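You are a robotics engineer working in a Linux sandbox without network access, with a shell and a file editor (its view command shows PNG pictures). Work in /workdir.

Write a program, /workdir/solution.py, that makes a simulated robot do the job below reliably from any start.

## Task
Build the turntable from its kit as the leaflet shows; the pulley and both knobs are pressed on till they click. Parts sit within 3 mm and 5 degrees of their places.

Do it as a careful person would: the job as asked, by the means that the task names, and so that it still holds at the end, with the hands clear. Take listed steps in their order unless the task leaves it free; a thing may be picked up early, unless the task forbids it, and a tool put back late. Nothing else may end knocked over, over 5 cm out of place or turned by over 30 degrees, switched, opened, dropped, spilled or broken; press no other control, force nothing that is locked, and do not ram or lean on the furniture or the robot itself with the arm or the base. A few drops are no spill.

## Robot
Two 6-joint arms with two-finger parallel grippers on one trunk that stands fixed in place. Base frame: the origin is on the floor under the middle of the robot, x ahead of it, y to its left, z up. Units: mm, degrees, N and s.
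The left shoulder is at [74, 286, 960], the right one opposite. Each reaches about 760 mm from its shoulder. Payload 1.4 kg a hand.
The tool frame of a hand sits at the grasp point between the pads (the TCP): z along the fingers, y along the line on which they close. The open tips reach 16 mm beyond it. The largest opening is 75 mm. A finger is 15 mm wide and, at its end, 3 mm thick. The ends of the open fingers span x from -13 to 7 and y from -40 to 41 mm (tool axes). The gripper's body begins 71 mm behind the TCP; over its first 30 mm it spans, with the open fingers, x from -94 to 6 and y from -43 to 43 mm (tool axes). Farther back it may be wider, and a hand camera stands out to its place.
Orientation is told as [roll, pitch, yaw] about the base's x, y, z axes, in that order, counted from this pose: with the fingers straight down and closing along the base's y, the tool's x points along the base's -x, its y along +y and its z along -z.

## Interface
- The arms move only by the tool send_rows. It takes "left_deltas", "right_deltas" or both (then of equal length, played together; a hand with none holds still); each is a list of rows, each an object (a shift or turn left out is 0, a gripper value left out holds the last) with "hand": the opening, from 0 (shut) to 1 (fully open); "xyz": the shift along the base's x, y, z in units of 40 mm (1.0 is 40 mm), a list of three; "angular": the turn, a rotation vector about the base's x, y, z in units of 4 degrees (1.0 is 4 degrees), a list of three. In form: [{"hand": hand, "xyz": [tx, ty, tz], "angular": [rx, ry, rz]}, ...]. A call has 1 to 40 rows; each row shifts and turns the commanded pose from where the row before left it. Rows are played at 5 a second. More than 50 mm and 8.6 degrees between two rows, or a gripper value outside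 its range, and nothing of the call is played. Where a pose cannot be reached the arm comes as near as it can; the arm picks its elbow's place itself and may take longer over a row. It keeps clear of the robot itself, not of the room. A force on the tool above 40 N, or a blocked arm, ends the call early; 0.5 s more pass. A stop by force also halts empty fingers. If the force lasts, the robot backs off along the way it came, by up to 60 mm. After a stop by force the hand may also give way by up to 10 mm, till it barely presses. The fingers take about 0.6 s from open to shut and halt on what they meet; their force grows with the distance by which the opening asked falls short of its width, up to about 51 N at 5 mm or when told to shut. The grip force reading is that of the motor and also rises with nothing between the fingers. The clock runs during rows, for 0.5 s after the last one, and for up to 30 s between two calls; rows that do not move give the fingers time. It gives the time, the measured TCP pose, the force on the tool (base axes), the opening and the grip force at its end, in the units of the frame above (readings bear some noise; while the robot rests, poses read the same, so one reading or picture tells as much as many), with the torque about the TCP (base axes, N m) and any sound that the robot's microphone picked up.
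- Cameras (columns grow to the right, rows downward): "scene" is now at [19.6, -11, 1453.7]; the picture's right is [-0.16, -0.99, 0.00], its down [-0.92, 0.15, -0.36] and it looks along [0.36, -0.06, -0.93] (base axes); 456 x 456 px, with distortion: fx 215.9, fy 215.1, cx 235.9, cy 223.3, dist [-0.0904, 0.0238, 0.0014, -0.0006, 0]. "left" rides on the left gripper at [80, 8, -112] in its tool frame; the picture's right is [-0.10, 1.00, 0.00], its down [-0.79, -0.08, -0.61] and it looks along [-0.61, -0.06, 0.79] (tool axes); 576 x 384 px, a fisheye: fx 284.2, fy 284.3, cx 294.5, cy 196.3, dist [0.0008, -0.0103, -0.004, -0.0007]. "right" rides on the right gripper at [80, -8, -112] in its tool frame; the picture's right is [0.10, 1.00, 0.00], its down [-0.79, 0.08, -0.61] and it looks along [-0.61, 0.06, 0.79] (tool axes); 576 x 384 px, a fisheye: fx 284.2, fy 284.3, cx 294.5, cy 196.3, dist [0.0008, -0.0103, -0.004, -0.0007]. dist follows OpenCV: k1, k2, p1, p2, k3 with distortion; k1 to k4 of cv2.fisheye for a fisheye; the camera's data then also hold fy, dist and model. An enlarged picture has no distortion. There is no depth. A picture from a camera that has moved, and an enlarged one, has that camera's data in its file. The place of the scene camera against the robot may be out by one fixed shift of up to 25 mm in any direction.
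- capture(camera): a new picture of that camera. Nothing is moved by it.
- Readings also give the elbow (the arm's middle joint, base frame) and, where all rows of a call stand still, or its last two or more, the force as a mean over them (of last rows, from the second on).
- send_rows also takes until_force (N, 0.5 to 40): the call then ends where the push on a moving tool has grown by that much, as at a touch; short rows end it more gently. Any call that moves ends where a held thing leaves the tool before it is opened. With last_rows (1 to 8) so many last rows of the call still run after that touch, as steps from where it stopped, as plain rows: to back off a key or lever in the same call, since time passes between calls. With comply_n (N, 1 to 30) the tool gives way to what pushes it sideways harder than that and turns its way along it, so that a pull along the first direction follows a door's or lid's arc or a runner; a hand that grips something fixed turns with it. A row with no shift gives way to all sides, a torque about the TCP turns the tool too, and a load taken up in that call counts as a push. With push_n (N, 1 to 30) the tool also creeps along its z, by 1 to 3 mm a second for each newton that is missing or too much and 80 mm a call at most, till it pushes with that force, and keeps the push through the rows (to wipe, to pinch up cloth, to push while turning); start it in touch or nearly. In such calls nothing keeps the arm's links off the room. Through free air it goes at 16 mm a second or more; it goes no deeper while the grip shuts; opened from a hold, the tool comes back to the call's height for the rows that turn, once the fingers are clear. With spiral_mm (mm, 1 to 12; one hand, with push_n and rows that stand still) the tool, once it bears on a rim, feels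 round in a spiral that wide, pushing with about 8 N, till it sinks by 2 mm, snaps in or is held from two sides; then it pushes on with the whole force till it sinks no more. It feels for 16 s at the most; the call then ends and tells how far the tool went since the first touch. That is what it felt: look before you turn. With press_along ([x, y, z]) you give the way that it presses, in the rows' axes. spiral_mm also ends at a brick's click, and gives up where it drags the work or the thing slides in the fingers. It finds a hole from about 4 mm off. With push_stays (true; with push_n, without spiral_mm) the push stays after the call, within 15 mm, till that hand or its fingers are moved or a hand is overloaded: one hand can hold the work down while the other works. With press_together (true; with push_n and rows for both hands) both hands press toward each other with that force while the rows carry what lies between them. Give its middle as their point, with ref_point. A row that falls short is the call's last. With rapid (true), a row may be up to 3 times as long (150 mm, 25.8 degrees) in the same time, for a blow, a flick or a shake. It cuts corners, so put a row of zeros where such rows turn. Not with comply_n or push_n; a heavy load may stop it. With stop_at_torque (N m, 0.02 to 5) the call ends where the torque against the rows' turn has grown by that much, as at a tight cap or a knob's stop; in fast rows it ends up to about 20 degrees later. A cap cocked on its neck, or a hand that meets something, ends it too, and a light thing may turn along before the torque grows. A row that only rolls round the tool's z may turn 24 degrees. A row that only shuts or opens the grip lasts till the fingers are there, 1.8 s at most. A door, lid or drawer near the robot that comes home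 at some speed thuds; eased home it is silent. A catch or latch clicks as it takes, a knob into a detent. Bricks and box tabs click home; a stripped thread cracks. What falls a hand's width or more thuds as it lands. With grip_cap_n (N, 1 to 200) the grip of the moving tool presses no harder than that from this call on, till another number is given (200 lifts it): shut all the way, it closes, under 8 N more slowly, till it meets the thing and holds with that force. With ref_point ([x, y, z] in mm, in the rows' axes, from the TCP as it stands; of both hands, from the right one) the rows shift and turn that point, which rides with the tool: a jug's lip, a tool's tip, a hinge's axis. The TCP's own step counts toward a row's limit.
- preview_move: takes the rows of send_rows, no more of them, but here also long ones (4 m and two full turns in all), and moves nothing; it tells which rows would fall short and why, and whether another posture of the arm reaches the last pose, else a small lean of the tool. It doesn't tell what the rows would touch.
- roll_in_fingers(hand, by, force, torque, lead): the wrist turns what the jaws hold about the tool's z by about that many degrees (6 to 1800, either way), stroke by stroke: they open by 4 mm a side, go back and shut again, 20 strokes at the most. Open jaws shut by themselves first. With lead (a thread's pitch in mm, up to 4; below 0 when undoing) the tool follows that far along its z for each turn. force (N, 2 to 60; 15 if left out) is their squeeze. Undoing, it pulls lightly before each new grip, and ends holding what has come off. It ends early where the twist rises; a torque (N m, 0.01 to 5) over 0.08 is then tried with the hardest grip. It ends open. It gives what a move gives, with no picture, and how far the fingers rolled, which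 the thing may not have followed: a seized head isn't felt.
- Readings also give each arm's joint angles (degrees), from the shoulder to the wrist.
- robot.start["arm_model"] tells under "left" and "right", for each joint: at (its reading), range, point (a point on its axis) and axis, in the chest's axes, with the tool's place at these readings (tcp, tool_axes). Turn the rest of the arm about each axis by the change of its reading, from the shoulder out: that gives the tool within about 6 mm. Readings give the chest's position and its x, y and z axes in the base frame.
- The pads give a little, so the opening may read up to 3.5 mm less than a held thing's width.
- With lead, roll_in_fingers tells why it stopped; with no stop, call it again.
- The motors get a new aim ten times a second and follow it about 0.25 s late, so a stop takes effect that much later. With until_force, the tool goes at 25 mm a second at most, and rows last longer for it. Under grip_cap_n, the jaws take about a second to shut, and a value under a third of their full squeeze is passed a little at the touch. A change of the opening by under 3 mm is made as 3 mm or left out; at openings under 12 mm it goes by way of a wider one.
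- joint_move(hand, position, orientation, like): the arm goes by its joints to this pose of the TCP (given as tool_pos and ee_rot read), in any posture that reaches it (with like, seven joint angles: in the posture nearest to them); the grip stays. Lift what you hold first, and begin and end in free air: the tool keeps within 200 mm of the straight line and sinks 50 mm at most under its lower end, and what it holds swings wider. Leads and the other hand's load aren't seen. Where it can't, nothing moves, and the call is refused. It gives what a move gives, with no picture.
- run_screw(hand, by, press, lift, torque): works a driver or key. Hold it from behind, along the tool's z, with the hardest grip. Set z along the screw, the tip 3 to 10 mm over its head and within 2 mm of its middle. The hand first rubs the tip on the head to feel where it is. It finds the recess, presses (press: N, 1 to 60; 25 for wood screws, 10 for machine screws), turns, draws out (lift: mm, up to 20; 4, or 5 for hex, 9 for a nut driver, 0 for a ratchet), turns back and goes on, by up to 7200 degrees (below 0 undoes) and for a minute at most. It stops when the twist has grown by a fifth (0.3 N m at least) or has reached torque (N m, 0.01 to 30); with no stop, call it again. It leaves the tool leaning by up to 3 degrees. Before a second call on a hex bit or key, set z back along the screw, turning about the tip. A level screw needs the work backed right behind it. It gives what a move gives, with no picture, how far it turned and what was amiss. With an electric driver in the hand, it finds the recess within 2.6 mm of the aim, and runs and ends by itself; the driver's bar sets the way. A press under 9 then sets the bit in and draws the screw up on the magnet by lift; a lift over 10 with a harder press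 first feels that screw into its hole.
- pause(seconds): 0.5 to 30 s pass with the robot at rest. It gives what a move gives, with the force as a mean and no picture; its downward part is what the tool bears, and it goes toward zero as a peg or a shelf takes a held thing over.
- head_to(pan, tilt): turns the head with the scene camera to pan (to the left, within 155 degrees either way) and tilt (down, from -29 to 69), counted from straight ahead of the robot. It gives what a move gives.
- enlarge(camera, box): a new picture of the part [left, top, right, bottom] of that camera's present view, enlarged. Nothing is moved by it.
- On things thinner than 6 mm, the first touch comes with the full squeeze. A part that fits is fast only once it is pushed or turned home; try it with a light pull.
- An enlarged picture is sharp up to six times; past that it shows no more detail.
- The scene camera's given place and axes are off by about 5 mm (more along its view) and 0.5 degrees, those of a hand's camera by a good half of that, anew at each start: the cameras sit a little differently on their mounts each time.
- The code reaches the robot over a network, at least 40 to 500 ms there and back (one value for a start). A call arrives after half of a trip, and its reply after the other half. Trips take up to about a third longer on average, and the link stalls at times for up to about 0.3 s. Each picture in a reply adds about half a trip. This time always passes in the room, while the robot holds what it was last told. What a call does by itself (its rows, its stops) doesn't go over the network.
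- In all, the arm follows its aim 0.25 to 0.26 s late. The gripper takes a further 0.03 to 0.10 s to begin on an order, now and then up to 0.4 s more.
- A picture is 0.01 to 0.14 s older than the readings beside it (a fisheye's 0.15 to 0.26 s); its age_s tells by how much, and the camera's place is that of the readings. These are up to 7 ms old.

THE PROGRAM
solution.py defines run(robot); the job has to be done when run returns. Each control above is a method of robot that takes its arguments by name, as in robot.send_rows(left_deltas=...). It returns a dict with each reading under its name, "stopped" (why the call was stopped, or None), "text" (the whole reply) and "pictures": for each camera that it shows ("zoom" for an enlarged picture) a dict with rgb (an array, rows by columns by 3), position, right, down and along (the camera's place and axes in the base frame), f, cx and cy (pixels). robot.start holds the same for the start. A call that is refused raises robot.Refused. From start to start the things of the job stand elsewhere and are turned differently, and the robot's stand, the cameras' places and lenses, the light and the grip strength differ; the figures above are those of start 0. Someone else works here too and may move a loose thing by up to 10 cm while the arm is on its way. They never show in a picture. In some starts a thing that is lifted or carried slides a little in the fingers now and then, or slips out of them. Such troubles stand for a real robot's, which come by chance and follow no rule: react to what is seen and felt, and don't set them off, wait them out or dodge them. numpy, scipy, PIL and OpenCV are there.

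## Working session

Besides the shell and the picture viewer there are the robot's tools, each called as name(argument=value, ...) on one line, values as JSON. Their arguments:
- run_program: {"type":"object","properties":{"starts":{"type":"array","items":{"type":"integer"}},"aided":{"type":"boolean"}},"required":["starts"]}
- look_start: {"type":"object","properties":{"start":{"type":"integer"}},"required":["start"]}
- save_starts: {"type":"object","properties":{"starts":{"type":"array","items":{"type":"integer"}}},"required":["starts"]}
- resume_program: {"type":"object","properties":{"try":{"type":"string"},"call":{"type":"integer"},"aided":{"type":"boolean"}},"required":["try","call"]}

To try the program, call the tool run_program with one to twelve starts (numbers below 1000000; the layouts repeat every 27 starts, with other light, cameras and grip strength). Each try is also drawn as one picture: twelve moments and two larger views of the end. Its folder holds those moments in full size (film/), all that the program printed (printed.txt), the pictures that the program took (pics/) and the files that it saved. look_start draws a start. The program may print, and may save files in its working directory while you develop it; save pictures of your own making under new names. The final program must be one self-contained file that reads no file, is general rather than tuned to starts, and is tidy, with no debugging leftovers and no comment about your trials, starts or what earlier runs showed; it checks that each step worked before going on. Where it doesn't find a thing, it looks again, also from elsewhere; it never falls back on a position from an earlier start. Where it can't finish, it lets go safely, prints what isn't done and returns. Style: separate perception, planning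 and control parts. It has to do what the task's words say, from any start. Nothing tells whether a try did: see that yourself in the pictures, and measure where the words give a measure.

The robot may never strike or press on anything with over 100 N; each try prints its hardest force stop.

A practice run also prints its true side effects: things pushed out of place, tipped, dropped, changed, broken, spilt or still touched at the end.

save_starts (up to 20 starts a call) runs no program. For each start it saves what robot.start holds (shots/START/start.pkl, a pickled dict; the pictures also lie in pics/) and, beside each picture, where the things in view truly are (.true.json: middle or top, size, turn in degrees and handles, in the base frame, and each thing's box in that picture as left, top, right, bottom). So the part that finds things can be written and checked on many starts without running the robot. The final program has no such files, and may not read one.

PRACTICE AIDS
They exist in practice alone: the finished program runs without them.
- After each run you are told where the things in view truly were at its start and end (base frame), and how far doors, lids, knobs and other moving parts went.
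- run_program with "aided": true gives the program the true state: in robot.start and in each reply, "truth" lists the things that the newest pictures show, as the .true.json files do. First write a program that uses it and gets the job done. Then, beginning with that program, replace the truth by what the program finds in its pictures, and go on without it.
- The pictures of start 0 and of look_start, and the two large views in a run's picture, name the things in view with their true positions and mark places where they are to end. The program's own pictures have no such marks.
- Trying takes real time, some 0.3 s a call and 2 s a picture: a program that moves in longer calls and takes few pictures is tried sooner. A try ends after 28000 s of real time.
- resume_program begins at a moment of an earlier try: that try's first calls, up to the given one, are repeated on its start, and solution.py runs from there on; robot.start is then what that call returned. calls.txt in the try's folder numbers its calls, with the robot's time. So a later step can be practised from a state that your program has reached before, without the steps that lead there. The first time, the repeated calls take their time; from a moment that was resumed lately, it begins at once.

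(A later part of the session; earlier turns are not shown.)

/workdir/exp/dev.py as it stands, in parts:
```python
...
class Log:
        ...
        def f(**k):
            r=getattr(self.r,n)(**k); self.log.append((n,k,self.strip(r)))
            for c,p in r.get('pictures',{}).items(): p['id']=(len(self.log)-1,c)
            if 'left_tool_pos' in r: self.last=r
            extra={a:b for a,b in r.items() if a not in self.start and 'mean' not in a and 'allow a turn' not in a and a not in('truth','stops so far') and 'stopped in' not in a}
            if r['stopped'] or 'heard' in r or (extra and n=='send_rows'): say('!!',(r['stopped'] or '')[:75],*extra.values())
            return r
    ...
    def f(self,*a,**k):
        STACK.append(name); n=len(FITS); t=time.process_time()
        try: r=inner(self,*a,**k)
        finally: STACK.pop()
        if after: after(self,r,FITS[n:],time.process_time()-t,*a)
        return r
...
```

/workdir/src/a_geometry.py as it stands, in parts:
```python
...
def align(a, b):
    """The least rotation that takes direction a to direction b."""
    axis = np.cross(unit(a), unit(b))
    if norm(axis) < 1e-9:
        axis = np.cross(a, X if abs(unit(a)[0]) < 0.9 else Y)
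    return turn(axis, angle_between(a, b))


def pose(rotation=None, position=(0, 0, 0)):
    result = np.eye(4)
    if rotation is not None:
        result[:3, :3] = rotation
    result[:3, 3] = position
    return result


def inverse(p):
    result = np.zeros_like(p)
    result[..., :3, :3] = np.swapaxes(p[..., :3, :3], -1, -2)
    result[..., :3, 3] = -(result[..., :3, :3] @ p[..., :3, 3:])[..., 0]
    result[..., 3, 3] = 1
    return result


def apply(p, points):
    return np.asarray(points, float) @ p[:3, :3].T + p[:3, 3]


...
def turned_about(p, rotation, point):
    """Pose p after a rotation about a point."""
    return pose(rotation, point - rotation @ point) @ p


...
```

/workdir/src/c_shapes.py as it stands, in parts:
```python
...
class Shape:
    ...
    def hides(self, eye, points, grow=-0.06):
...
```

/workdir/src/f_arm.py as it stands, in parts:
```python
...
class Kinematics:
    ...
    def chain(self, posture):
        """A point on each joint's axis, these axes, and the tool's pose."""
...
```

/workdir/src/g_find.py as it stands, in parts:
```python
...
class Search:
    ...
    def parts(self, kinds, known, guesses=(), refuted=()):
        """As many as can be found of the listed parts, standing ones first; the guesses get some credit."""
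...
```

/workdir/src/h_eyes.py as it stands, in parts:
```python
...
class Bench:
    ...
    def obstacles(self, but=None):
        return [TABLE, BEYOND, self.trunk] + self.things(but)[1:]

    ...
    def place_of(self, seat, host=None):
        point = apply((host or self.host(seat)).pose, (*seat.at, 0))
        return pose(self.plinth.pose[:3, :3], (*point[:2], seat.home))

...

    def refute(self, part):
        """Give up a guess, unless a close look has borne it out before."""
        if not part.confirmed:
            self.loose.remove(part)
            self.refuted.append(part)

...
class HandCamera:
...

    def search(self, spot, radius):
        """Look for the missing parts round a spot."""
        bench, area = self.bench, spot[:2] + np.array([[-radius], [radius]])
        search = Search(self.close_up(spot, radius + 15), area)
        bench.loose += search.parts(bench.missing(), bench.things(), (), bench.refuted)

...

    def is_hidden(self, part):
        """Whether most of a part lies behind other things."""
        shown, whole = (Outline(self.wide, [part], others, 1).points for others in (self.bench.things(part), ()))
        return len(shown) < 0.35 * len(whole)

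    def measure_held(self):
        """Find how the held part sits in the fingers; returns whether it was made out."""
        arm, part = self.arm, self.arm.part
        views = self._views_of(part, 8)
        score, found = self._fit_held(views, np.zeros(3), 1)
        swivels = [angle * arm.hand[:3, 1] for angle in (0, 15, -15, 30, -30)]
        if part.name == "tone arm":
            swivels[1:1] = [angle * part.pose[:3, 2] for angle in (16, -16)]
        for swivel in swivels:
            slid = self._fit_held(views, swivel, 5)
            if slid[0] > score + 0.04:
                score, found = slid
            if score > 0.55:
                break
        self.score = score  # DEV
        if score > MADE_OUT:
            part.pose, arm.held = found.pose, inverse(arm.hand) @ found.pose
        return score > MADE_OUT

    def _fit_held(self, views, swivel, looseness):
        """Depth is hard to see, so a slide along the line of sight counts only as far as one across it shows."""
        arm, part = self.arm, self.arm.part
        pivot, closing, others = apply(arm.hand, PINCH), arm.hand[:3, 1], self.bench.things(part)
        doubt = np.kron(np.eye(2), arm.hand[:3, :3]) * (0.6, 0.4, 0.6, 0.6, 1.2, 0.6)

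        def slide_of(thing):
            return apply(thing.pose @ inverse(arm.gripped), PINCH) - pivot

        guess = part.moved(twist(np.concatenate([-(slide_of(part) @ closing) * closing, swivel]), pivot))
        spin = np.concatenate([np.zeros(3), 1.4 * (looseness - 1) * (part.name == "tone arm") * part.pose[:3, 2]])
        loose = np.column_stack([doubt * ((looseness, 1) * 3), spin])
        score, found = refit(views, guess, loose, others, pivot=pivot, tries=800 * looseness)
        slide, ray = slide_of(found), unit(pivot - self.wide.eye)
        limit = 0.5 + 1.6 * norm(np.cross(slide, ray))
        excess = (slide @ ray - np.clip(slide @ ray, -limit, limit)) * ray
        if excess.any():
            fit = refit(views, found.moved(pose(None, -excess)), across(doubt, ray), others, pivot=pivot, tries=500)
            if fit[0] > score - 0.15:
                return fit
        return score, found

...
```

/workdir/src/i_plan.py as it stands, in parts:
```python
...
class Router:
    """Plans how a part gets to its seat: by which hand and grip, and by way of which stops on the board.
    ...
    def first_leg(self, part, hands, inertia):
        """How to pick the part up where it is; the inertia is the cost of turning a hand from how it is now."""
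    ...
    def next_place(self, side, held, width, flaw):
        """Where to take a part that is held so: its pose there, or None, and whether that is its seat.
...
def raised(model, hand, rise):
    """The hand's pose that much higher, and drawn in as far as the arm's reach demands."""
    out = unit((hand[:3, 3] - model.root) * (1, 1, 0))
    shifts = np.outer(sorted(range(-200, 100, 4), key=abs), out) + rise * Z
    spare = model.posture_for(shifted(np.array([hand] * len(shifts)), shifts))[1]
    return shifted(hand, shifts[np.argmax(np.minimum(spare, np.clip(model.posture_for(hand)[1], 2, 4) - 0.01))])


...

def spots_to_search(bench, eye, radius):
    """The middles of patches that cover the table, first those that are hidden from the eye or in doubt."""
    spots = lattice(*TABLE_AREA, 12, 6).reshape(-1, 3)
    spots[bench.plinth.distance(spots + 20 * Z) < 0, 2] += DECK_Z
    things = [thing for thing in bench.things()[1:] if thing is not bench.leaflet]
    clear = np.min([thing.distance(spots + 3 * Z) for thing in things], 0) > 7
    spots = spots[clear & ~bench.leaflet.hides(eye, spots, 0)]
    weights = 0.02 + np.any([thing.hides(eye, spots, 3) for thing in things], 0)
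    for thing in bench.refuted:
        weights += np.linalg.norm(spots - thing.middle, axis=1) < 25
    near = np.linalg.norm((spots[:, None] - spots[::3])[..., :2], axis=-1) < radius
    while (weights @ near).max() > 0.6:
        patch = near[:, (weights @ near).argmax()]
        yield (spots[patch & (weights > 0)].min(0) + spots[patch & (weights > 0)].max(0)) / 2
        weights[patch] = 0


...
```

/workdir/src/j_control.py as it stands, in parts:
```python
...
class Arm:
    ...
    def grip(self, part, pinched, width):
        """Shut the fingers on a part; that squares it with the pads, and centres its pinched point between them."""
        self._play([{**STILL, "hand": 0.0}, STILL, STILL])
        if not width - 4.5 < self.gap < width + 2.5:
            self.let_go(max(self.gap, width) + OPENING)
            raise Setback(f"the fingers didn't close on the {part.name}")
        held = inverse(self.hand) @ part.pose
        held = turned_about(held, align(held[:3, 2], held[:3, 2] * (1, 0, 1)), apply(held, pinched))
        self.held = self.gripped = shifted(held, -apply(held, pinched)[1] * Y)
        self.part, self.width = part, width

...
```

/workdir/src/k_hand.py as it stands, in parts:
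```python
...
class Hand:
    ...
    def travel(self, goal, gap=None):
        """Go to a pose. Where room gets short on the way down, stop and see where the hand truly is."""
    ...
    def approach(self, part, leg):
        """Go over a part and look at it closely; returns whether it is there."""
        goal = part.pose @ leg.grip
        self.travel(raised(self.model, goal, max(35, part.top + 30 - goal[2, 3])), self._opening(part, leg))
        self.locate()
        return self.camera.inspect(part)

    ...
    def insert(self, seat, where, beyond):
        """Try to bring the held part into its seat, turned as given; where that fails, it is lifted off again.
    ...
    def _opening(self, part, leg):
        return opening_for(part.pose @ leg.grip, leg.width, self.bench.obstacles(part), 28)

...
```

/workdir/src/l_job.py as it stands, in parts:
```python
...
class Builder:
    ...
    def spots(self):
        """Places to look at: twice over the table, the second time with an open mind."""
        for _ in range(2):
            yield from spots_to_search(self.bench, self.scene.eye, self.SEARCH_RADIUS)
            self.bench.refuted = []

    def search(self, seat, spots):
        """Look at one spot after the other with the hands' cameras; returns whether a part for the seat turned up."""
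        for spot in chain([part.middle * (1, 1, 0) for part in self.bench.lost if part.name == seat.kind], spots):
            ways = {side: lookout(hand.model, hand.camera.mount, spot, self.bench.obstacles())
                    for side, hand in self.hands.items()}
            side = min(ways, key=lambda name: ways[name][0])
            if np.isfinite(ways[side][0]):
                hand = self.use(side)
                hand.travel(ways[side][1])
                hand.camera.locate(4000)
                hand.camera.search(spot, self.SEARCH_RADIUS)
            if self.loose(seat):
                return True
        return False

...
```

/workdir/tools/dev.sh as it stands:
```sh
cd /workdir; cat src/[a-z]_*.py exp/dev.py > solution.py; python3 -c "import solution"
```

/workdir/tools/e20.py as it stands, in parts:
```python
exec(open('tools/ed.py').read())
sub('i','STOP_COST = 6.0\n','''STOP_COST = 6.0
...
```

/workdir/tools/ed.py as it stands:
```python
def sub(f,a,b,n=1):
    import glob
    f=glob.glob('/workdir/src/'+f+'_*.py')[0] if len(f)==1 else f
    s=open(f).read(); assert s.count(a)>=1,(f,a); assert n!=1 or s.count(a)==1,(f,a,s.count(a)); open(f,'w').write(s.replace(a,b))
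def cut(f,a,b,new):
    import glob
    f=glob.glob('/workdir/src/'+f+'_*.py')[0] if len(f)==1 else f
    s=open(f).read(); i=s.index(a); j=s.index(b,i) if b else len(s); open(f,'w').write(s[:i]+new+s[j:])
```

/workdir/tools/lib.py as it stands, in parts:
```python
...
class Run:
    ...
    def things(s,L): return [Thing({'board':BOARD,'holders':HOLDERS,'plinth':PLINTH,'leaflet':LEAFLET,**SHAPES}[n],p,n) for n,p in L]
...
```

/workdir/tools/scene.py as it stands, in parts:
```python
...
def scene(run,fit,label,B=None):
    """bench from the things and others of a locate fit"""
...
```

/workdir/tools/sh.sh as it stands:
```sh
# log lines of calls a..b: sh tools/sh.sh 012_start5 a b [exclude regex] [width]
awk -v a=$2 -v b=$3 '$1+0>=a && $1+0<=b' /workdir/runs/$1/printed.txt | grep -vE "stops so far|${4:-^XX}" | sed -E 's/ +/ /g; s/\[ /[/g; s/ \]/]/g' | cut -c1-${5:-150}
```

```bash
cd /workdir && cat src/g_find.py
```

```text
# ============================================================================
# Perception: finding the board, the plinth and the parts
# ============================================================================

BOARD_HEIGHT = 759.0
SMALL = 30.0        # the radius up to which a part may come to rest any way up
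TABLE_AREA = np.array([[-230.0, -495.0], [310.0, 495.0]])
FIXTURES = [Thing(BOARD, np.eye(4), "board"), Thing(HOLDERS, np.eye(4), "holders")]
BARE_TABLE = Thing(Shape([block((2000, 2000), TABLE_Z - 300, TABLE_Z, None)]), np.eye(4), "table")
TABLE = Thing(Shape([*BARE_TABLE.shape.solids, block(2 * BOARD_HALF, -300, 0, None)]), np.eye(4), "table and board")
BEYOND = Thing(Shape([block((400, 2000), TABLE_Z, 110, None, (490, 0))]), np.eye(4), "whatever stands further back")


def lattice(low, high, step, height=0.0):
    xs, ys = (np.arange(a, b + 1e-6, step) for a, b in zip(low, high))
    return np.stack(np.meshgrid(xs, ys, [height], indexing="ij"), -1)[:, :, 0]


def find_board(view):
    """Set the view's pose in the world by the green board; returns how well its edges fit."""
    step = 5.0
    view.pose = view.told
    grid = lattice((-50, -1000), (1150, 1000), step, BOARD_HEIGHT)
    pixels = view.project(grid)
    red, green, blue = np.moveaxis(sample(view.tone, pixels), -1, 0)
    greenness = np.clip((green - red + 0.25) / 0.2, 0, 1) * (green > blue + 0.05) * view.holds(pixels)
    window = lattice((-350, -520), (350, 520), step)
    best = (-np.inf, None)
    for yaw in range(-15, 16, 3):
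        out = (np.abs(window @ turn(Z, yaw))[..., :2] - BOARD_HALF).max(-1)
        kernel = ((out > -40) & (out < -6)).astype(np.float32) - ((out > -6) & (out < 25))
        merit = cv2.filter2D(greenness.astype(np.float32), -1, kernel, borderType=cv2.BORDER_CONSTANT)
        if merit.max() > best[0]:
            best = (merit.max(), pose(turn(Z, yaw), grid.reshape(-1, 3)[merit.argmax()]))
    view.pose = inverse(best[1]) @ view.told
    return locate_camera([view], FIXTURES[:1], spread(6, 0.5, 12, 2), np.zeros(3), step=3, tries=4000).score


def find_leaflet(view):
    """The leaflet that leans behind the board, by its white margin against the wood."""
    warmth = np.ascontiguousarray(view.tone[..., 0] - view.tone[..., 2])
    margins = []
    for half, low in ((207, 4), (214, -6)):
        points = [(0, side * half, z) for side in (-1, 1) for z in range(10, 80, 10)]
        margins.append(apply(LEAFLET_LEAN, points + [(0, y, low) for y in range(-200, 201, 25)]))
    feet = lattice((BOARD_HALF[0], -250), (280, 250), 3, TABLE_Z + 2).reshape(-1, 3)
    best = (-np.inf, None)
    for yaw in np.arange(-7.5, 8, 1.5):
        inside, outside = (sample(warmth, view.project(feet[:, None] + m @ turn(Z, -yaw))) for m in margins)
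        merit = np.clip(outside - inside, -0.3, 0.3).mean(1) - inside.mean(1)
        if merit.max() > best[0]:
            best = (merit.max(), pose(turn(Z, yaw), feet[merit.argmax()]))
    return Thing(LEAFLET, best[1], "leaflet")


def resting(shape, rotation, level=0.0):
    """The pose of a shape that is turned so, has its middle over the origin and touches that level."""
    middle = rotation @ shape.middle
    return pose(rotation, (-middle[0], -middle[1], level - (shape.skin @ rotation[2]).min()))


def standing_poses(kind):
    if kind == "plinth":
        return [pose(turn(Z, yaw)) for yaw in range(0, 180, 3)]
    yaws = {"platter": range(0, 90, 5), "rest": range(0, 180, 15), "tone arm": range(0, 360, 4)}.get(kind, [0])
    return [resting(SHAPES[kind], turn(Z, yaw)) for yaw in yaws]


def any_poses(kind):
    """Poses in which a part stands, leans on the board's edge, lies or stands on its head."""
    poses = standing_poses(kind)
    if kind in ("platter", "mat"):
        return poses + [resting(SHAPES[kind], turn(Z, yaw) @ turn(Y, 8), TABLE_Z) for yaw in range(0, 360, 40)]
    if kind == "tone arm":
        tips = [turn(Y, roll) for roll in (-90, 60, 160)]
    elif kind == "rest":
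        tips = [turn(X, 90), turn(Y, 90)]
    else:
        tips = [turn(Y, LYING_TILT.get(kind, 90))] + [turn(Y, 70 if kind == "spindle" else 95)] * (kind in LYING_TILT)
    rotations = [turn(Z, yaw) @ tip for tip in tips for yaw in range(0, 360, 18 if SHAPES[kind].radius < SMALL else 8)]
    poses += [resting(SHAPES[kind], rotation) for rotation in rotations]
    if SHAPES[kind].radius < SMALL:
        poses += [resting(SHAPES[kind], turn(Z, yaw) @ turn(Y, tilt), TABLE_Z)
                  for tilt in (20, 35) for yaw in range(0, 360, 45)]
        poses.append(resting(SHAPES[kind], turn(X, 180)))
    return poses


def pose_doubt(thing, shift, tilt):
    """How far a thing may be off; round things need no turn about their axis."""
    return spread(shift, tilt, spin=tilt * (thing.name in SYMMETRY), axes=thing.pose[:3, :3])


def upended(thing):
    return thing.moved(turned_about(np.eye(4), turn(thing.pose[:3, 0], 180), thing.middle))


def righted(thing):
    return thing.moved(turned_about(np.eye(4), align(thing.pose[:3, 2], Z), thing.middle))


def gap_under(thing, supports):
    points = apply(thing.pose, thing.shape.skin)
    return float(min(support.distance(points).min() for support in supports))


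def leans_on_nothing(thing):
    """Whether a thing is tilted though it isn't at the board's edge."""
    off_edge = abs((np.abs(thing.middle[:2]) - BOARD_HALF).max()) > min(thing.shape.radius, 30) + 6
    return off_edge and 0.5 < abs(thing.pose[2, 2]) < 0.97


def overlap(a, b):
    """How deep two things would stand in each other."""
    if norm(a.middle - b.middle) > a.shape.radius + b.shape.radius:
        return 0.0
    depths = [-second.distance(apply(first.pose, first.shape.core)).min() for first, second in ((a, b), (b, a))]
    return max(depths)


@cache
def look_of(shape, bearing):
    """Edge points and then face points of a shape from far off, the edges' tangents and the faces' colours."""
    eye = shape.middle + 900 * unit(bearing)
    spacing = max(3.0, shape.radius / 16)
    points, tangents, _ = shape.edges(eye, spacing)
    apart = np.unique(np.floor(points / (0.8 * spacing)), axis=0, return_index=True)[1]
    inner, materials = shape.faces(eye, 16)
    return np.vstack([points[apart], inner]), tangents[apart], np.array([list(COLOURS).index(m) for m in materials])


class Search:
    """Looks for things all over a view whose pose is known."""

    def __init__(self, view, area=TABLE_AREA):
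        self.view, self.area = view, area
        self.free = np.ones((view.height, view.width), np.uint8)
        self.screens, self._layers = [], {}
        xx, xy, yy = np.moveaxis(view.steps, -1, 0)
        self.edges = []
        for angle in np.arange(8) * np.pi / 8:
            c, s = np.float32([np.cos(angle), np.sin(angle)])
            across = xx * (c * c) + xy * (2 * c * s) + yy * (s * s)
            power = np.maximum(across - 4 * (xx + yy - across), 0)
            self.edges.append((255 * power / (power + 1.5)).astype(np.uint8))
        pixels = view.project(lattice(20 - BOARD_HALF, BOARD_HALF - 20, 10))
        board = sample(view.tone, pixels[view.holds(pixels)]) if view.holds(pixels).any() else view.tone[0]
        greenness = board[:, 1] - board[:, 0]
        tone = view.tone - np.median(board[greenness > np.percentile(greenness, 90) - 0.1], 0)
        shades = (tone.mean(2), tone[..., 0] - tone[..., 1], tone[..., 1] - tone[..., 2])
        self.colours = {}
        for material, ranges in COLOURS.items():
            out = sum((np.clip(shade, *limits) - shade) ** 2 / np.float32(soft ** 2)
                      for shade, limits, soft in zip(shades, ranges, (0.3, 0.06, 0.08)))
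            self.colours[material] = (255 * np.exp(-out)).astype(np.uint8)
        self.colours["brass"] = np.maximum(self.colours["brass"], self.colours["gleaming brass"])

    def explain(self, thing):
        """Leave the part of the picture that a known thing takes up out of further scans."""
        if thing.name == "leaflet":
            self.screens = [thing]
            thing = thing.moved(pose(None, 50 * (thing.pose @ LEAFLET_LEAN)[:3, 2]))
        for solid in thing.shape.solids:
            corners = self.view.project(apply(thing.pose @ solid.frame, Shape.rim_points(solid)))
            if not any(hole.half[0] > 30 for hole in solid.holes):
                hull = cv2.convexHull(np.rint(np.clip(corners, -9999, 9999)).astype(np.int32))
                cv2.polylines(self.free, [hull], True, 0, 3)
                if solid.material not in ("wood", "cork"):
                    cv2.fillConvexPoly(self.free, hull, 0)
        self._layers = {}

    def layers(self, reach):
        """For each direction, how near an edge is, less what is common round there; then the colours."""
        if reach not in self._layers:
            disc = cv2.getStructuringElement(cv2.MORPH_ELLIPSE, (2 * reach + 1,) * 2)
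            near = [cv2.blur(cv2.dilate(edge * self.free, disc), (reach | 1,) * 2) for edge in self.edges]
            near = [cv2.addWeighted(n, 1, cv2.blur(n, (12 * reach + 1,) * 2), -0.8, 0) for n in near]
            self._layers[reach] = np.array(near + [colour * self.free for colour in self.colours.values()])
        return self._layers[reach]

    def scan(self, shape, poses, count):
        """The places where the shape, shifted about in one of the poses, matches best."""
        view, found = self.view, []
        slack = max(1.8, 0.04 * shape.radius)
        size = min(50 * slack, 0.3 * view.eye[2])
        cell = np.float32(lattice((-size / 2,) * 2, (size / 2,) * 2, 1.1 * slack).reshape(-1, 3))
        busy = cv2.blur((np.max(self.edges, 0) > 200) * self.free * np.float32(1), (41, 41))
        layers = self.layers(int(np.ceil(0.7 * slack * view.focal[0] / view.eye[2])))
        for centre in lattice(self.area[0] + size / 2, self.area[1] + size / 2, size).reshape(-1, 3):
            middles = view.project(centre + cell + apply(poses[0], shape.middle))
            shifts = cell[view.holds(middles) & ((sample(busy, middles) > 0.03) | (shape.radius > 120))]
            for screen in self.screens:
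                shifts = shifts[~screen.hides(view.eye, centre + shifts, 0)]
            for where in poses if len(shifts) else ():
                where = shifted(where, centre)
                pixels, slopes, layer, weights = self._pattern(shape, where)
                column, row = (np.int32(np.clip(shifts[:, :2] @ slopes[..., k] + pixels[:, k], 0, limit - 1))
                               for k, limit in enumerate((view.width, view.height)))
                merits = layers.take((layer * view.height + row) * view.width + column) @ weights
                for _ in range(2):
                    best = merits.argmax()
                    found.append((merits[best], shifted(where, shifts[best])))
                    merits[np.abs(shifts - shifts[best]).max(1) < 8 * slack] = 0
        kept = []
        for _, where in sorted(found, key=lambda entry: -entry[0])[:40 * count]:
            if sum(norm(apply(where, shape.middle) - apply(k, shape.middle)) < 8 * slack for k in kept) < 1 + count // 5:
                kept.append(where)
        return kept[:count]

    def _pattern(self, shape, where):
        """Points to look at, the layer to look in for each, and their weights."""
        bearing = np.rint(5 * unit((self.view.eye - where[:3, 3]) @ where[:3, :3] - shape.middle))
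        points, tangents, colours = look_of(shape, tuple(bearing))
        points, count = apply(where, points), len(tangents)
        pixels, *nudged = self.view.project(points + np.array([[0 * X], [X], [Y], [Z]]))
        slopes = np.array(nudged) - pixels
        runs = np.einsum("na,ank->nk", tangents @ where[:3, :3].T, slopes[:, :count])
        layer = np.concatenate([np.rint(np.arctan2(runs[:, 0], -runs[:, 1]) * 8 / np.pi) % 8, colours + 8])
        weights = np.where(layer < 8, 0.75 / count, 0.25 / len(colours))
        return np.float32(pixels + 0.5), np.float32(slopes[:2]), np.int32(layer), np.float32(weights)

    def likeness(self, thing, others):
        """How well the colours in the picture suit the thing, from 0 to 1."""
        points, materials = thing.shape.faces(apply(inverse(thing.pose), self.view.eye), 120)
        points, materials = apply(thing.pose, points), np.array(materials)
        shown = ~np.any([other.hides(self.view.eye, points, 0) for other in others], 0)
        kinds, counts = np.unique(materials[shown], return_counts=True)
        shares = [sample(self.colours[kind], self.view.project(points[shown & (materials == kind)])).mean()
                  / (130 if kind in MIRRORING else 200) for kind in kinds]
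        return np.minimum(shares, 1) @ np.sqrt(counts) / max(np.sqrt(counts).sum(), 1)

    def land(self, thing, supports):
        """Move a thing along the line of sight till it touches one of the supports."""
        ray = unit(thing.middle - self.view.eye)
        thing = thing.moved(pose(None, ray * (110 - thing.middle[2]) / ray[2]))
        for _ in range(12):
            thing = thing.moved(pose(None, ray * gap_under(thing, supports)))
        return thing

    def weigh(self, thing, known, refuted=()):
        """Fit a guess closely, on whatever may bear it; returns its merit and the thing.

        The merit is less where such a guess has failed before.
        """
        supports = [BARE_TABLE, TABLE] + [k for k in known if k.name in ("plinth", "mat", "platter")]
        best, last = (0.0, thing), np.inf
        for some in (supports[1:], supports[1:2], supports[:1]):
            landed = self.land(thing, some)
            foot = np.array([*landed.middle[:2], landed.bottom])
            balanced = len(some) == 1 or min(support.distance(foot) for support in some) < 3
            if balanced and landed.bottom < last - 2 and gap_under(landed, supports) > -4:
                best, last = best_of([best, self._settle(landed, known, some)]), landed.bottom
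        merit, thing = best
        failures = sum(wrong.name == thing.name and norm(wrong.middle - thing.middle) < 15 for wrong in refuted)
        return merit - 0.12 * failures, thing

    def weigh_all_ways(self, thing, known, refuted=()):
        """The best of the ways in which a part may rest where this one is seen."""
        shape, ways = thing.shape, [thing, upended(thing)]
        if shape.radius < SMALL:
            ways += [Thing(shape, shifted(where, thing.middle - apply(where, shape.middle)), thing.name)
                     for where in any_poses(thing.name)]
        return best_of(self.weigh(way, known, refuted) for way in ways)

    def _settle(self, thing, known, supports):
        for shift, tilt in ((1.5, 100 / thing.shape.radius), (0.7, 50 / thing.shape.radius)):
            thing = self.land(thing, supports)
            doubt = pose_doubt(thing, shift * max(1, thing.shape.radius / 50), tilt)
            doubt = across(doubt, unit(thing.middle - self.view.eye))
            fit = Fit([self.view], [thing], doubt, known, tries=500, step=2.5)
            thing = thing.moved(fit.motion)
        in_view = self.view.holds(self.view.project(apply(thing.pose, thing.shape.skin))).mean()
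        on_table = np.all((thing.middle[:2] > TABLE_AREA[0]) & (thing.middle[:2] < TABLE_AREA[1]))
        if on_table * in_view * fit.count < max(15, 0.4 * len(Outline(self.view, [thing], step=2.5).points)):
            return 0.0, thing
        own = sample(self.free, fit.outlines[0].pixels).mean()
        usual = 0.92 + 0.08 * thing.pose[2, 2] - 0.15 * leans_on_nothing(thing)
        return fit.score * usual * min(1, 0.5 + 0.7 * own) * (0.45 + 0.55 * self.likeness(thing, known)), thing

    def plinth(self, last=None, fitted=()):
        """The plinth; the parts that were fitted to it where it last stood hide some of it."""
        deck = Shape([block(DECK_SIZE, 10, DECK_Z, "wood", rims=TOP)])
        guesses = [shifted(where @ pose(turn(Z, yaw)), shift * X)
                   for where, yaw, shift in product(self.scan(deck, standing_poses("plinth"), 2), (0, 180), (0, 16))]
        best = (0.45, None)
        for where in guesses + ([last.pose] if last else []):
            thing = Thing(PLINTH, where, "plinth")
            for doubt in (spread(6, 0, 0, 1.5), spread(2, 0, 0, 0.7)):
                covers = [part.moved(thing.pose @ inverse(last.pose)) for part in fitted]
                fit = Fit([self.view], [thing], doubt, covers, tries=1000, step=2.5)
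                thing = thing.moved(fit.motion)
            best = best_of([best, (fit.score, thing)])
        print("   plinth", round(best[0], 2))  # DEV
        return best[1]

    def parts(self, kinds, known, guesses=(), refuted=()):
        """As many as can be found of the listed parts, standing ones first; the guesses get some credit."""
        known, wanted, found = list(known), list(kinds), []
        weighed = [(merit + 0.05, thing) for merit, thing in (self.weigh(guess, known, refuted) for guess in guesses)]
        for poses, count, enough in ((standing_poses, 3, 0.62), (any_poses, 12, 0.45)):
            for thing in known[1:]:
                self.explain(thing)
            for kind in sorted(set(wanted)):
                places = self.scan(SHAPES[kind], poses(kind), count + wanted.count(kind) - 1)
                ways = [self.weigh(Thing(SHAPES[kind], where, kind), known, refuted) for where in places]
                if ways and poses is any_poses:
                    ways.append(self.weigh_all_ways(best_of(ways)[1], known, refuted))
                weighed += ways
            self.weighed = weighed  # DEV
            for merit, thing in sorted(weighed, key=lambda entry: -entry[0] - 0.001 * entry[1].shape.radius):
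                if merit > enough and thing.name in wanted and all(overlap(thing, k) < 2.5 for k in known[2:]):
                    wanted.remove(thing.name)
                    thing.merit = merit  # DEV
                    thing.seen_from = self.view.eye
                    known.append(thing)
                    found.append(thing)
        return found
```

```bash
cd /workdir && cat > tools/e20b.py <<'EOF'
exec(open('tools/ed.py').read())
sub('j','''        """Shut the fingers on a part; that squares it with the pads, and centres its pinched point between them."""
''','''        """Shut the fingers on a part, which brings its pinched point midway between them."""
''')
sub('j','''        held = turned_about(held, align(held[:3, 2], held[:3, 2] * (1, 0, 1)), apply(held, pinched))
''','')
sub('h','''        loose = np.column_stack([doubt * ((looseness, 1) * 3), spin])
''','''        squaring = np.concatenate([np.zeros(3), np.degrees(arm.gripped[1, 2]) * np.cross(closing, part.pose[:3, 2])])
        loose = np.column_stack([doubt * ((looseness, 1) * 3), spin, squaring])
''')
cut('h','    def is_hidden','    def measure_held','''    def is_hidden(self, part):
        return self.bench.hidden_share(part, self.wide.eye) > 0.65

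''')
sub('h','''    def refute(self, part):''','''    def hidden_share(self, part, eye):
        """How much of a part lies behind other things."""
        points = apply(part.pose, part.shape.hull)
        return np.any([thing.hides(eye, points, -0.3) for thing in self.things(part)[1:]], 0).mean()

    def refute(self, part):''')
sub('k','''        goal = part.pose @ leg.grip
        self.travel(raised(self.model, goal, max(35, part.top + 30 - goal[2, 3])), self._opening(part, leg))
''','''        self.travel(vantage(self.model, self.camera.mount, part, leg.grip, self.bench), self._opening(part, leg))
''')
sub('i','''def spots_to_search(''','''def vantage(model, mount, part, grip, bench):
    """The lowest pose over a grip from which the hand's camera has a good view of the part."""
    goal = part.pose @ grip
    hands = [raised(model, goal, max(35, part.top + 30 - goal[2, 3]) + more) for more in range(0, 76, 15)]
    hidden = np.array([bench.hidden_share(part, (hand @ mount)[:3, 3]) for hand in hands])
    return hands[np.argmax(hidden < hidden.min() + 0.35)]


def spots_to_search(''')
sub('g','''    def parts(self, kinds, known, guesses=(), refuted=()):''','''    def parts(self, kinds, known, guesses, refuted, least=LIKELY):''')
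sub('g','(any_poses, 12, 0.45)','(any_poses, 12, least)')
sub('g','''TABLE_AREA = ''','''LIKELY, VERY_LIKELY = 0.45, 0.57        # merits of a guess
TABLE_AREA = ''')
sub('h','''    def search(self, spot, radius):
        """Look for the missing parts round a spot."""''','''    def search(self, spot, radius, least):
        """Look for the missing parts round a spot, and take in guesses from that merit on."""''')
sub('h','(), bench.refuted)','(), bench.refuted, least)')
sub('l','''        """Places to look at: twice over the table, the second time with an open mind."""
        for _ in range(2):
            yield from spots_to_search(self.bench, self.scene.eye, self.SEARCH_RADIUS)
''','''        """Places to look at, and the merit asked of a find: twice over the table, then with an open mind."""
        for least in (VERY_LIKELY, LIKELY):
            yield from ((spot, least) for spot in spots_to_search(self.bench, self.scene.eye, self.SEARCH_RADIUS))
''')
sub('l','''        for spot in chain([part.middle * (1, 1, 0) for part in self.bench.lost if part.name == seat.kind], spots):
''','''        last_seen = [(part.middle * (1, 1, 0), LIKELY) for part in self.bench.lost if part.name == seat.kind]
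        for spot, least in chain(last_seen, spots):
''')
sub('l','hand.camera.search(spot, self.SEARCH_RADIUS)','hand.camera.search(spot, self.SEARCH_RADIUS, least)')
EOF
python tools/e20b.py && sh tools/dev.sh && cat > /tmp/t3.py <<'EOF'
import sys; sys.path.insert(0,'/workdir/tools')
from scene import *
b,M,H,seat=scene('019_start53',209,'pulley'); p=[p for p in b.loose if p.name=='pulley'][0]
log,F=pickle.load(open('/workdir/runs/019_start53/log.pkl','rb')); mount=[f for f in F if f['side']=='right'][-1]['mount']
O=b.obstacles(p); R=Router(seat.kind,b.place_of(seat),seat.entry-seat.home+12,M,O)
leg=R.first_leg(p,H,0.6); goal=leg.part@leg.grip; m=M[leg.side]
for r in (0,12,35,50,65,80,95,110):
    h=raised(m,goal,r); print(r,(h-goal)[:3,3],(h@mount)[:3,3],b.hidden_share(p,(h@mount)[:3,3]))
print((vantage(m,mount,p,leg.grip,b)-goal)[:3,3])
w,s=R.next_place(leg.side,inverse(leg.grip),16,leg.flaw); print(w[:3,3],w[:3,2],s)
w,s=R.next_place(leg.side,inverse(leg.grip),16,np.inf); print(w[:3,3],w[:3,2],s)
EOF
OMP_NUM_THREADS=1 python /tmp/t3.py; sh tools/sh.sh 019_start58 195 345 'loc' 170 | head -70
```

```text
0 [0. 0. 0.] [  14.9  -176.85   42.01] 1.0
12 [-3.6  -1.75 12.  ] [  11.31 -178.6    54.01] 1.0
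35 [-3.6  -1.75 35.  ] [  11.31 -178.6    77.01] 1.0
50 [-3.6  -1.75 50.  ] [  11.31 -178.6    92.01] 0.7777777777777778
65 [-7.2  -3.49 65.  ] [   7.71 -180.34  107.01] 0.5185185185185185
80 [-10.8   -5.24  80.  ] [   4.11 -182.09  122.01] 0.2222222222222222
95 [-10.8   -5.24  95.  ] [   4.11 -182.09  137.01] 0.1111111111111111
110 [-14.39  -6.99 110.  ] [   0.51 -183.84  152.01] 0.0
[-10.8   -5.24  80.  ]
[-166.28 -209.74    1.39] [0.15 0.09 0.98] False
[-166.28 -209.74    1.39] [0.15 0.09 0.98] False
 196 290 held #215 0.68,0.68/143 [0.4 0.2 21.2] ax[-0.7 0.5] at [-67.7 -82.2 66.5] t0.4
 196 290 lower to 5.2 at [0.1 1.8 10.7] [0.3 -0.2 0.2] F [1.5 0.2 9.7] 
 199 292 held #219 0.72,0.72/143 [0.4 0.2 21.2] ax[-0.7 0.4] at [-67.7 -82.2 66.5] t0.6
 199 292 lower to 5.2 at [0.3 2.7 10.7] [0.4 -0.4 0.2] F [3.7 0.8 10.5] 
 202 296 held #223 0.71,0.71/143 [0.4 0.3 21.3] ax[-0.7 0.4] at [-67.8 -82.2 66.4] t0.8
 202 296 lower to 5.2 at [0.3 3.6 10.6] [0.8 -0.2 0.] F [0.5 0.4 10.2] 
 205 301 held #227 0.71,0.71/143 [0.4 0.3 21.2] ax[-0.7 0.4] at [-67.9 -82.1 66.6] t1.3
 205 301 lower to 5.1 at [0.2 4.5 10.8] [1.3 -0.1 -0.2] F [1.7 1. 9.8] 
 208 305 held #231 0.71,0.71/143 [0.3 0.3 21.3] ax[-0.7 0.4] at [-67.9 -82.1 66.5] t1.9
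 208 305 lower to 5.3 at [0.1 5.5 10.7] [1.9 0.2 -0.3] F [0.5 1.3 9.9] 
 210 309 RETRY pulley
 210 309 next [-67.7 -83.5 55.8] t0.0 lean 1 True 0.0s
 213 311 held #235 0.76,0.76/142 [0.3 0.3 21.2] ax[-0.4 0.3] at [-66.1 -85.3 80.5] t0.5
 214 311 seat #237 0.71/572 [-67.2 -83. 55.8] [0.4 0.4]
 217 314 held #240 0.73,0.74/143 [0.3 0.3 21.3] ax[-0.6 0.3] at [-67.4 -82.8 71.] t0.3
 217 314 lined [-0.1 0.3 0.5] [0.1 0.3 -0.1] 2
 220 317 held #244 0.72,0.72/143 [0.3 0.3 21.3] ax[-0.5 0.2] at [-68.7 -83.2 66.4] t0.3
 220 317 lower to 6.7 at [-1.5 -0.2 10.6] [0.3 0.1 -0.1] F [0.9 0.3 7.7] 
 223 320 held #248 0.71,0.71/143 [0.3 0.3 21.2] ax[-0.5 0.2] at [-68.7 -83.2 66.4] t0.3
 223 320 lower to 5.1 at [-2.9 -0.4 10.6] [0.2 0.3 -0.] F [-0.4 -1.1 8.4] 
 226 322 held #252 0.70,0.71/142 [0.4 0.3 21.1] ax[-0.6 0.2] at [-68.8 -83.2 66.6] t0.8
 226 322 lower to 5.1 at [-4.5 -0.6 10.8] [-0. 0.8 -0.] F [-2.1 -1.8 7.7] 
 229 326 held #256 0.71,0.71/143 [0.4 0.3 21.] ax[-0.5 0.2] at [-68.9 -83.1 66.7] t0.8
 229 326 lower to 5.3 at [-6.1 -0.7 10.9] [-0.1 0.8 0.1] F [1.6 -0.2 11.1] 
 232 331 held #260 0.73,0.73/143 [0.4 0.3 21.1] ax[-0.6 0.2] at [-68.9 -83.2 66.6] t1.6
 232 331 lower to 5.4 at [-7.8 -0.9 10.8] [-0.1 1.6 0.1] F [0.6 -0.2 11.3] 
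 235 335 held #264 0.70,0.70/143 [0.4 0.3 21.] ax[-0.5 0.2] at [-68.9 -83.1 66.7] t2.2
 235 335 lower to 5.3 at [-9.5 -1. 10.9] [0. 2.2 0.1] F [-0.4 0.4 11.2] 
 237 340 RETRY pulley
 237 340 next [-67.7 -83.5 55.8] t0.0 lean 1 True 0.0s
 240 342 held #268 0.74,0.74/141 [0.3 0.3 21.1] ax[-0.3 0.1] at [-67. -85.3 77.4] t0.2
 241 342 seat #270 0.70/516 [-67.3 -83. 55.8] [0.4 0.5]
 244 345 held #273 0.71,0.71,0.71,0.71/142 [0.2 0.3 21.4] ax[-0.4 0.3] at [-65. -82.3 70.7] t0.3
 244 345 lined [-0.2 0.3 0.2] [-0.3 -0. -0.1] 2
 247 348 held #279 0.70,0.70,0.70,0.70/141 [0.2 0.3 21.3] ax[-0.4 0.2] at [-64.6 -81.8 66.4] t0.1
 247 348 lower to 6.7 at [0.2 0.8 10.6] [-0.1 -0.1 -0.1] F [2.1 0.9 8.2] 
 250 351 held #285 0.70,0.70/143 [0.2 0.3 21.4] ax[-0.4 0.3] at [-64.7 -81.8 66.4] t0.4
 250 351 lower to 5.1 at [0.3 1.6 10.6] [0.1 -0.4 -0.1] F [3. 1. 12.8] 
 253 353 held #289 0.71,0.71,0.70/143 [0.2 0.3 21.3] ax[-0.3 0.3] at [-64.7 -81.8 66.5] t0.6
 253 353 lower to 5.1 at [0.4 2.4 10.7] [0.3 -0.5 -0.1] F [1.8 0.1 11.4] 
 256 358 held #294 0.72,0.72/142 [0.2 0.3 21.3] ax[-0.4 0.3] at [-64.9 -81.7 66.4] t0.5
 256 358 lower to 5.2 at [0.4 3.2 10.6] [0.5 0. -0.1] F [1.8 1.6 10.] 
 259 362 held #298 0.71,0.71/143 [0.2 0.3 21.3] ax[-0.4 0.3] at [-64.9 -81.8 66.4] t0.9
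 259 362 lower to 5.1 at [0.3 4. 10.6] [0.9 0. -0.2] F [2.3 1.3 13.] 
 262 366 held #302 0.71,0.71/142 [0.2 0.3 21.3] ax[-0.6 0.3] at [-64.9 -81.7 66.5] t1.4
 262 366 lower to 5.1 at [0.2 4.9 10.7] [1.4 0.2 -0.3] F [1.7 1.2 11.7] 
 264 370 RETRY pulley
 264 370 next [-67.7 -83.5 55.8] t0.0 lean 1 True 0.0s
 267 372 held #306 0.73,0.73/141 [0.2 0.3 21.2] ax[-0.4 0.1] at [-66.5 -84.9 77.8] t0.2
 268 372 seat #308 0.72/531 [-67.3 -83.1 55.8] [0.3 0.4]
 271 375 held #311 0.73,0.73/143 [0.2 0.3 21.2] ax[-0.4 0.2] at [-70.5 -84.3 70.2] t0.4
 274 378 held #315 0.73,0.73/143 [0.2 0.3 21.3] ax[-0.4 0.2] at [-70.4 -84.4 70.1] t0.3
 277 380 held #319 0.73,0.73/143 [0.3 0.3 21.2] ax[-0.4 0.3] at [-69.3 -82.6 70.5] t0.1
 277 380 lined [0.5 0.9 0.] [0.1 -0. 0.2] 6
 280 384 held #323 0.71,0.71/143 [0.3 0.3 21.1] ax[-0.4 0.3] at [-69.5 -82.6 66.5] t0.1
 280 384 lower to 6.7 at [0.3 0.9 10.7] [-0. -0.1 0.2] F [0.8 0.8 5.3] 
 283 386 held #327 0.71,0.71/142 [0.3 0.3 21.1] ax[-0.4 0.3] at [-69.6 -82.6 66.5] t0.1
 283 386 lower to 5.2 at [0.5 1.9 10.7] [0.1 -0. 0.1] F [1.4 1.5 8.1] 
 286 389 held #331 0.74,0.74/143 [0.3 0.3 21.1] ax[-0.3 0.3] at [-69.6 -82.6 66.6] t0.3
 286 389 lower to 5.2 at [0.7 2.8 10.8] [0.3 -0.1 0.] F [2.4 1.5 7.9] 
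 289 393 held #335 0.72,0.72/142 [0.3 0.3 21.1] ax[-0.3 0.3] at [-69.7 -82.5 66.6] t1.1
 289 393 lower to 5.3 at [0.8 3.7 10.8] [1.1 -0.1 -0.2] F [1. 1.4 10.2] 
 292 397 held #339 0.70,0.70/143 [0.2 0.3 21.2] ax[-0.3 0.3] at [-69.6 -82.6 66.5] t1.2
 292 397 lower to 5.3 at [1. 4.7 10.7] [1.2 -0.3 -0.2] F [1.6 0.9 11.5] 
 295 401 held #343 0.70,0.70/143 [0.2 0.3 21.2] ax[-0.3 0.3] at [-69.7 -82.5 66.5] t1.6
 295 401 lower to 5.2 at [1.2 5.7 10.7] [1.6 -0. -0.3] F [1.3 1. 9.2] 
 297 406 RETRY pulley
 297 406 next [-67.7 -83.5 55.8] t0.0 lean 0 True 0.0s
 300 408 held #347 0.76,0.76/141 [0.2 0.2 21.1] ax[-0.1 0.3] at [-64.4 -83.5 79.5] t0.6
 301 408 seat #349 0.71/585 [-67.3 -83.1 55.8] [0.4 0.3]
```

```bash
cd /workdir && sh tools/sh.sh 019_start58 160 196 'zzz' 150 | head -40; echo ...; sh tools/sh.sh 019_start58 330 440 'loc|held' 150 | head -60
```

```text
 160 244 held #172 0.76,0.76/160 [-7.3 -0. 52.1] ax[9.9 0.5] at [41.7 -27.7 29.8] t0.1
 164 250 loc #174 0.68,0.68/768 [37.7 -28.5 122.5] d [-4.8 1.7 -2.1] 0.5 F [3.4 1.2 -0.1] gap 22.8
 165 250 check spindle True #176 0.71/260 [1.1 -1.5 -2.] 0.3
 165 250 leg pulley right [-0. -0. 20.5] ax[0. 0.] lean 1 cost 1.1 b 0 0.4s
 167 258 loc #177 0.30,0.55/518 [-170.9 -131.9 58.4] d [6. -1.7 -0.1] 0.7 F [-0.1 0.5 0.3] gap 43.9
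 168 258 track True #180 0.78,0.71/195 [-182.2 -129.7 0.] t0.0 free [-182.4 -129.4 0.7] t1.0
 168 258 kinds pulley 0.66 knob 0.12
 168 258 inspect True #179 0.78,0.78,0.71/195 pulley [-182.2 -129.7 0.] t0.0
 168 258 leg pulley right [-0. -0. 20.5] ax[0. 0.] lean 0 cost 1.0 b 0 0.3s
 170 262 loc #182 0.57,0.57/459 [-181.9 -130.5 33.1] d [1.3 -0.3 0.8] 0.2 F [-0.1 0.1 0.4] gap 43.9
 171 262 track True #184 0.76,0.72/270 [-182. -129.7 0.] t0.0 free [-181.9 -130.1 -1.3] t1.1
 173 265 loc #186 0.54,0.54/439 [-182.5 -131. 21.2] d [0.9 -0.5 0.5] 0.1 F [0.2 -0.1 0.6] gap 43.9
 174 265 track True #188 0.77,0.71/272 [-181.9 -129.6 0.] t0.0 free [-182.2 -129.3 0.7] t0.7
 176 268 loc #190 0.55,0.55/440 [-182.2 -131. 20.2] d [0.5 -0.9 0.] 0.1 F [-1. -0.3 0.9] gap 43.9
 177 268 track True #192 0.76,0.70/270 [-181.8 -129.7 0.] t0.0 free [-182.2 -129.3 0.8] t0.8
 178 270 grip 14.5 55.8 [0.5 -0. 20.5] ax[-0.1 0.1]
 180 272 loc #194 0.57,0.57/454 [-181.3 -128.9 44.2] d [1. -0.4 -0.4] 0.2 F [0.2 -0.5 -1.2] gap 14.5
 181 272 held #196 0.81,0.80/145 [1. 0.1 20.1] ax[-0.3 0.7] at [-181.5 -128. 24.1] t0.9
 181 272 next [-67.7 -83.5 55.8] t0.0 lean 1 True 0.0s
 183 279 loc #198 0.49,0.49/1202 [-62.8 -90. 106.9] d [6.7 -3.7 1.3] 0.4 F [0.1 0.1 0.4] gap 14.5
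 185 281 loc #200 0.47,0.47/1193 [-66. -84.4 100.5] d [1.5 -1. 0.3] 0.1 F [-1.1 -1. -0.7] gap 14.5
 186 281 held #202 0.75,0.76/144 [0.6 0.2 20.8] ax[-0.7 0.6] at [-66.5 -84.1 79.7] t0.4
 187 281 seat #204 0.72/552 [-67.8 -83.1 55.8] [-0.1 0.4]
 189 284 loc #205 0.49,0.49/1140 [-67.9 -83.1 90.6] d [0.5 -0.7 -0.1] 0.1 F [1. 0.4 -0.4] gap 14.5
 190 284 held #207 0.73,0.73/144 [0.6 0.2 21.] ax[-1.1 0.5] at [-68.4 -82.7 69.5] t0.9
 190 284 lined [-0.5 0.4 -1.] [0. 0.9 0.1] 2
 192 287 loc #209 0.49,0.49/1127 [-67.8 -82.7 87.7] d [1.1 -0.7 0.8] 0.1 F [2.9 -0.1 7.8] gap 14.5
 193 287 held #211 0.73,0.73/143 [0.4 0.2 21.1] ax[-0.7 0.4] at [-67.8 -82.2 66.5] t0.8
 193 287 lower to 6.7 at [0.1 0.9 10.7] [0.5 -0.6 0.2] F [2.9 -0.1 7.8] 
 195 290 loc #213 0.48,0.48/1125 [-67.7 -82.7 87.7] d [0.1 0.3 0.4] 0.1 F [1.5 0.2 9.7] gap 14.5
 196 290 held #215 0.68,0.68/143 [0.4 0.2 21.2] ax[-0.7 0.5] at [-67.7 -82.2 66.5] t0.4
 196 290 lower to 5.2 at [0.1 1.8 10.7] [0.3 -0.2 0.2] F [1.5 0.2 9.7] 
...
 330 442 RETRY pulley
 330 442 SETBACK the pulley doesn't go home
 331 444 next [-82.6 -415. 0.] t0.0 lean 0 False 9.3s
 342 467 lower to -1.5 at [-0.4 0.5 -0.6] [-0.2 0. -0.1] F [-0.3 -0.2 0.5] 
 347 473 track True #406 0.74,0.62/195 [-83.5 -412.9 -2.] t1.6 free [-83.5 -412.9 -2.] t1.6
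 347 473 kinds pulley 0.56 bearing 0.08
 347 473 inspect True #405 0.74,0.74,0.62/195 pulley [-83.5 -412.9 -2.] t1.6
 360 481 survey True 11s [35.1 10.1 0.] t0.0 80.0 mat [186 293 8] t0 0.93; platter [-46 341 7] t0 0.87; idler [165 -348 6] t0 0.87; knob [-199 -274 4]
 360 481 leg pulley right [-4.4 -0. 21.7] ax[20. 0.] lean 18 cost 4.0 b 0 0.2s
 363 504 track True #411 0.79,0.75/195 [-84.2 -412.7 0.] t0.0 free [-84.4 -412.7 -0.2] t1.1
 363 504 kinds pulley 0.68 knob 0.14
 363 504 inspect True #410 0.79,0.79,0.75/195 pulley [-84.2 -412.7 0.] t0.0
 363 504 leg pulley right [-4.4 -0. 21.7] ax[20. 0.] lean 20 cost 3.7 b 0 0.2s
 366 508 track True #415 0.69,0.69/270 [-84.3 -412.7 0.] t0.0 free [-84.2 -412.7 -1.4] t1.4
 369 511 track True #419 0.77,0.72/268 [-84.3 -412.7 0.] t0.0 free [-84.4 -412.7 -0.3] t0.8
 370 514 grip 14.9 55.6 [-3.7 0. 21.6] ax[19.8 -0.1]
 373 516 next [-67.7 -83.5 55.8] t0.0 lean 19 True 0.0s
 379 527 seat #433 0.83/395 [-67.8 -83.1 55.8] [-0.1 0.4]
 388 535 lined [-0.1 1. -0.5] [0.2 0.3 -0.] 6
 391 538 lower to 6.7 at [-0.3 0.6 8.9] [0.1 0.2 -0.] F [-0.3 0.1 -0.1] 
 394 541 lower to 3.4 at [-0.7 0.7 4.8] [0.3 -0.2 -0.] F [-0.8 -1.8 0.2] 
 395 544 lower to 0.2 at [0.4 0.4 0.7] [0.1 0. -0.] F [0.5 -0.8 2.9] 
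 396 546 lower to -4.5 at [1. -0.2 -0.1] [-0.5 -0.4 0.1] F [-0.2 -0.5 3.4] 
 399 548 press 6 F [0. 0.7 6.4] over [3. -3.9 5.7] at [0.7 -0.2 0.3] 
 400 550 press 10 F [0.2 1. 7.8] over [4.2 -6. 9.] at [0.2 0.3 -0.2] 
 401 551 press 14 F [-0.5 1. 11.7] over [5.8 -8. 11.5] at [-0.2 0.8 -1.2] 
 402 552 press 18 F [-0.8 0.6 14.5] over [7.5 -10.7 14.6] at [-0.3 0.7 -1.7] 
 403 554 !! snap
 403 554 press 22 F [0.1 1.7 15.5] over [8.7 -12. 16.6] at [-1. 1.8 -3.1] CLICK
 408 560 check pulley True #471 0.72/224 [-0.1 0.6 -0.8] 0.2
 408 560 leg knob right [-7.1 0. 17.9] ax[40. 0.] lean 16 cost 3.8 b 0 0.1s
 408 560 leg knob right [3.8 0. 19.8] ax[-20. 0.] lean 19 cost 2.7 b 0 0.2s
 411 569 track True #475 0.82,0.79/109 [-97.7 -260. 0.] t0.0 free [-98.5 -260.3 0.8] t0.9
 411 569 kinds knob 0.73 ring 0.40
 411 569 inspect True #474 0.82,0.82,0.79/109 knob [-97.7 -260. 0.] t0.0
 411 569 leg knob right [3.8 0. 19.8] ax[-20. 0.] lean 20 cost 2.2 b 0 0.2s
 414 573 track True #479 0.75,0.77/107 [-97.7 -259.9 0.] t0.0 free [-97.4 -259.9 -0.3] t0.9
 417 577 track True #483 0.83,0.80/88 [-97.8 -259.7 0.] t0.0 free [-97.5 -259.7 -0.2] t0.5
 420 579 track True #487 0.76,0.77/93 [-97.1 -259.7 0.] t0.0 free [-97.4 -259.7 0.2] t0.5
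 423 581 track True #491 0.81,0.81/88 [-97.8 -259.8 0.] t0.0 free [-97.2 -259.7 -0.4] t0.7
 424 584 grip 22.8 56.1 [3.1 -0. 18.2] ax[-20.1 0.]
 427 586 next [103.4 -132. 41.7] t0.0 lean 20 True 0.0s
 433 594 seat #503 0.72/146 [103.5 -132.1 41.7] [0.1 -0.1]
```

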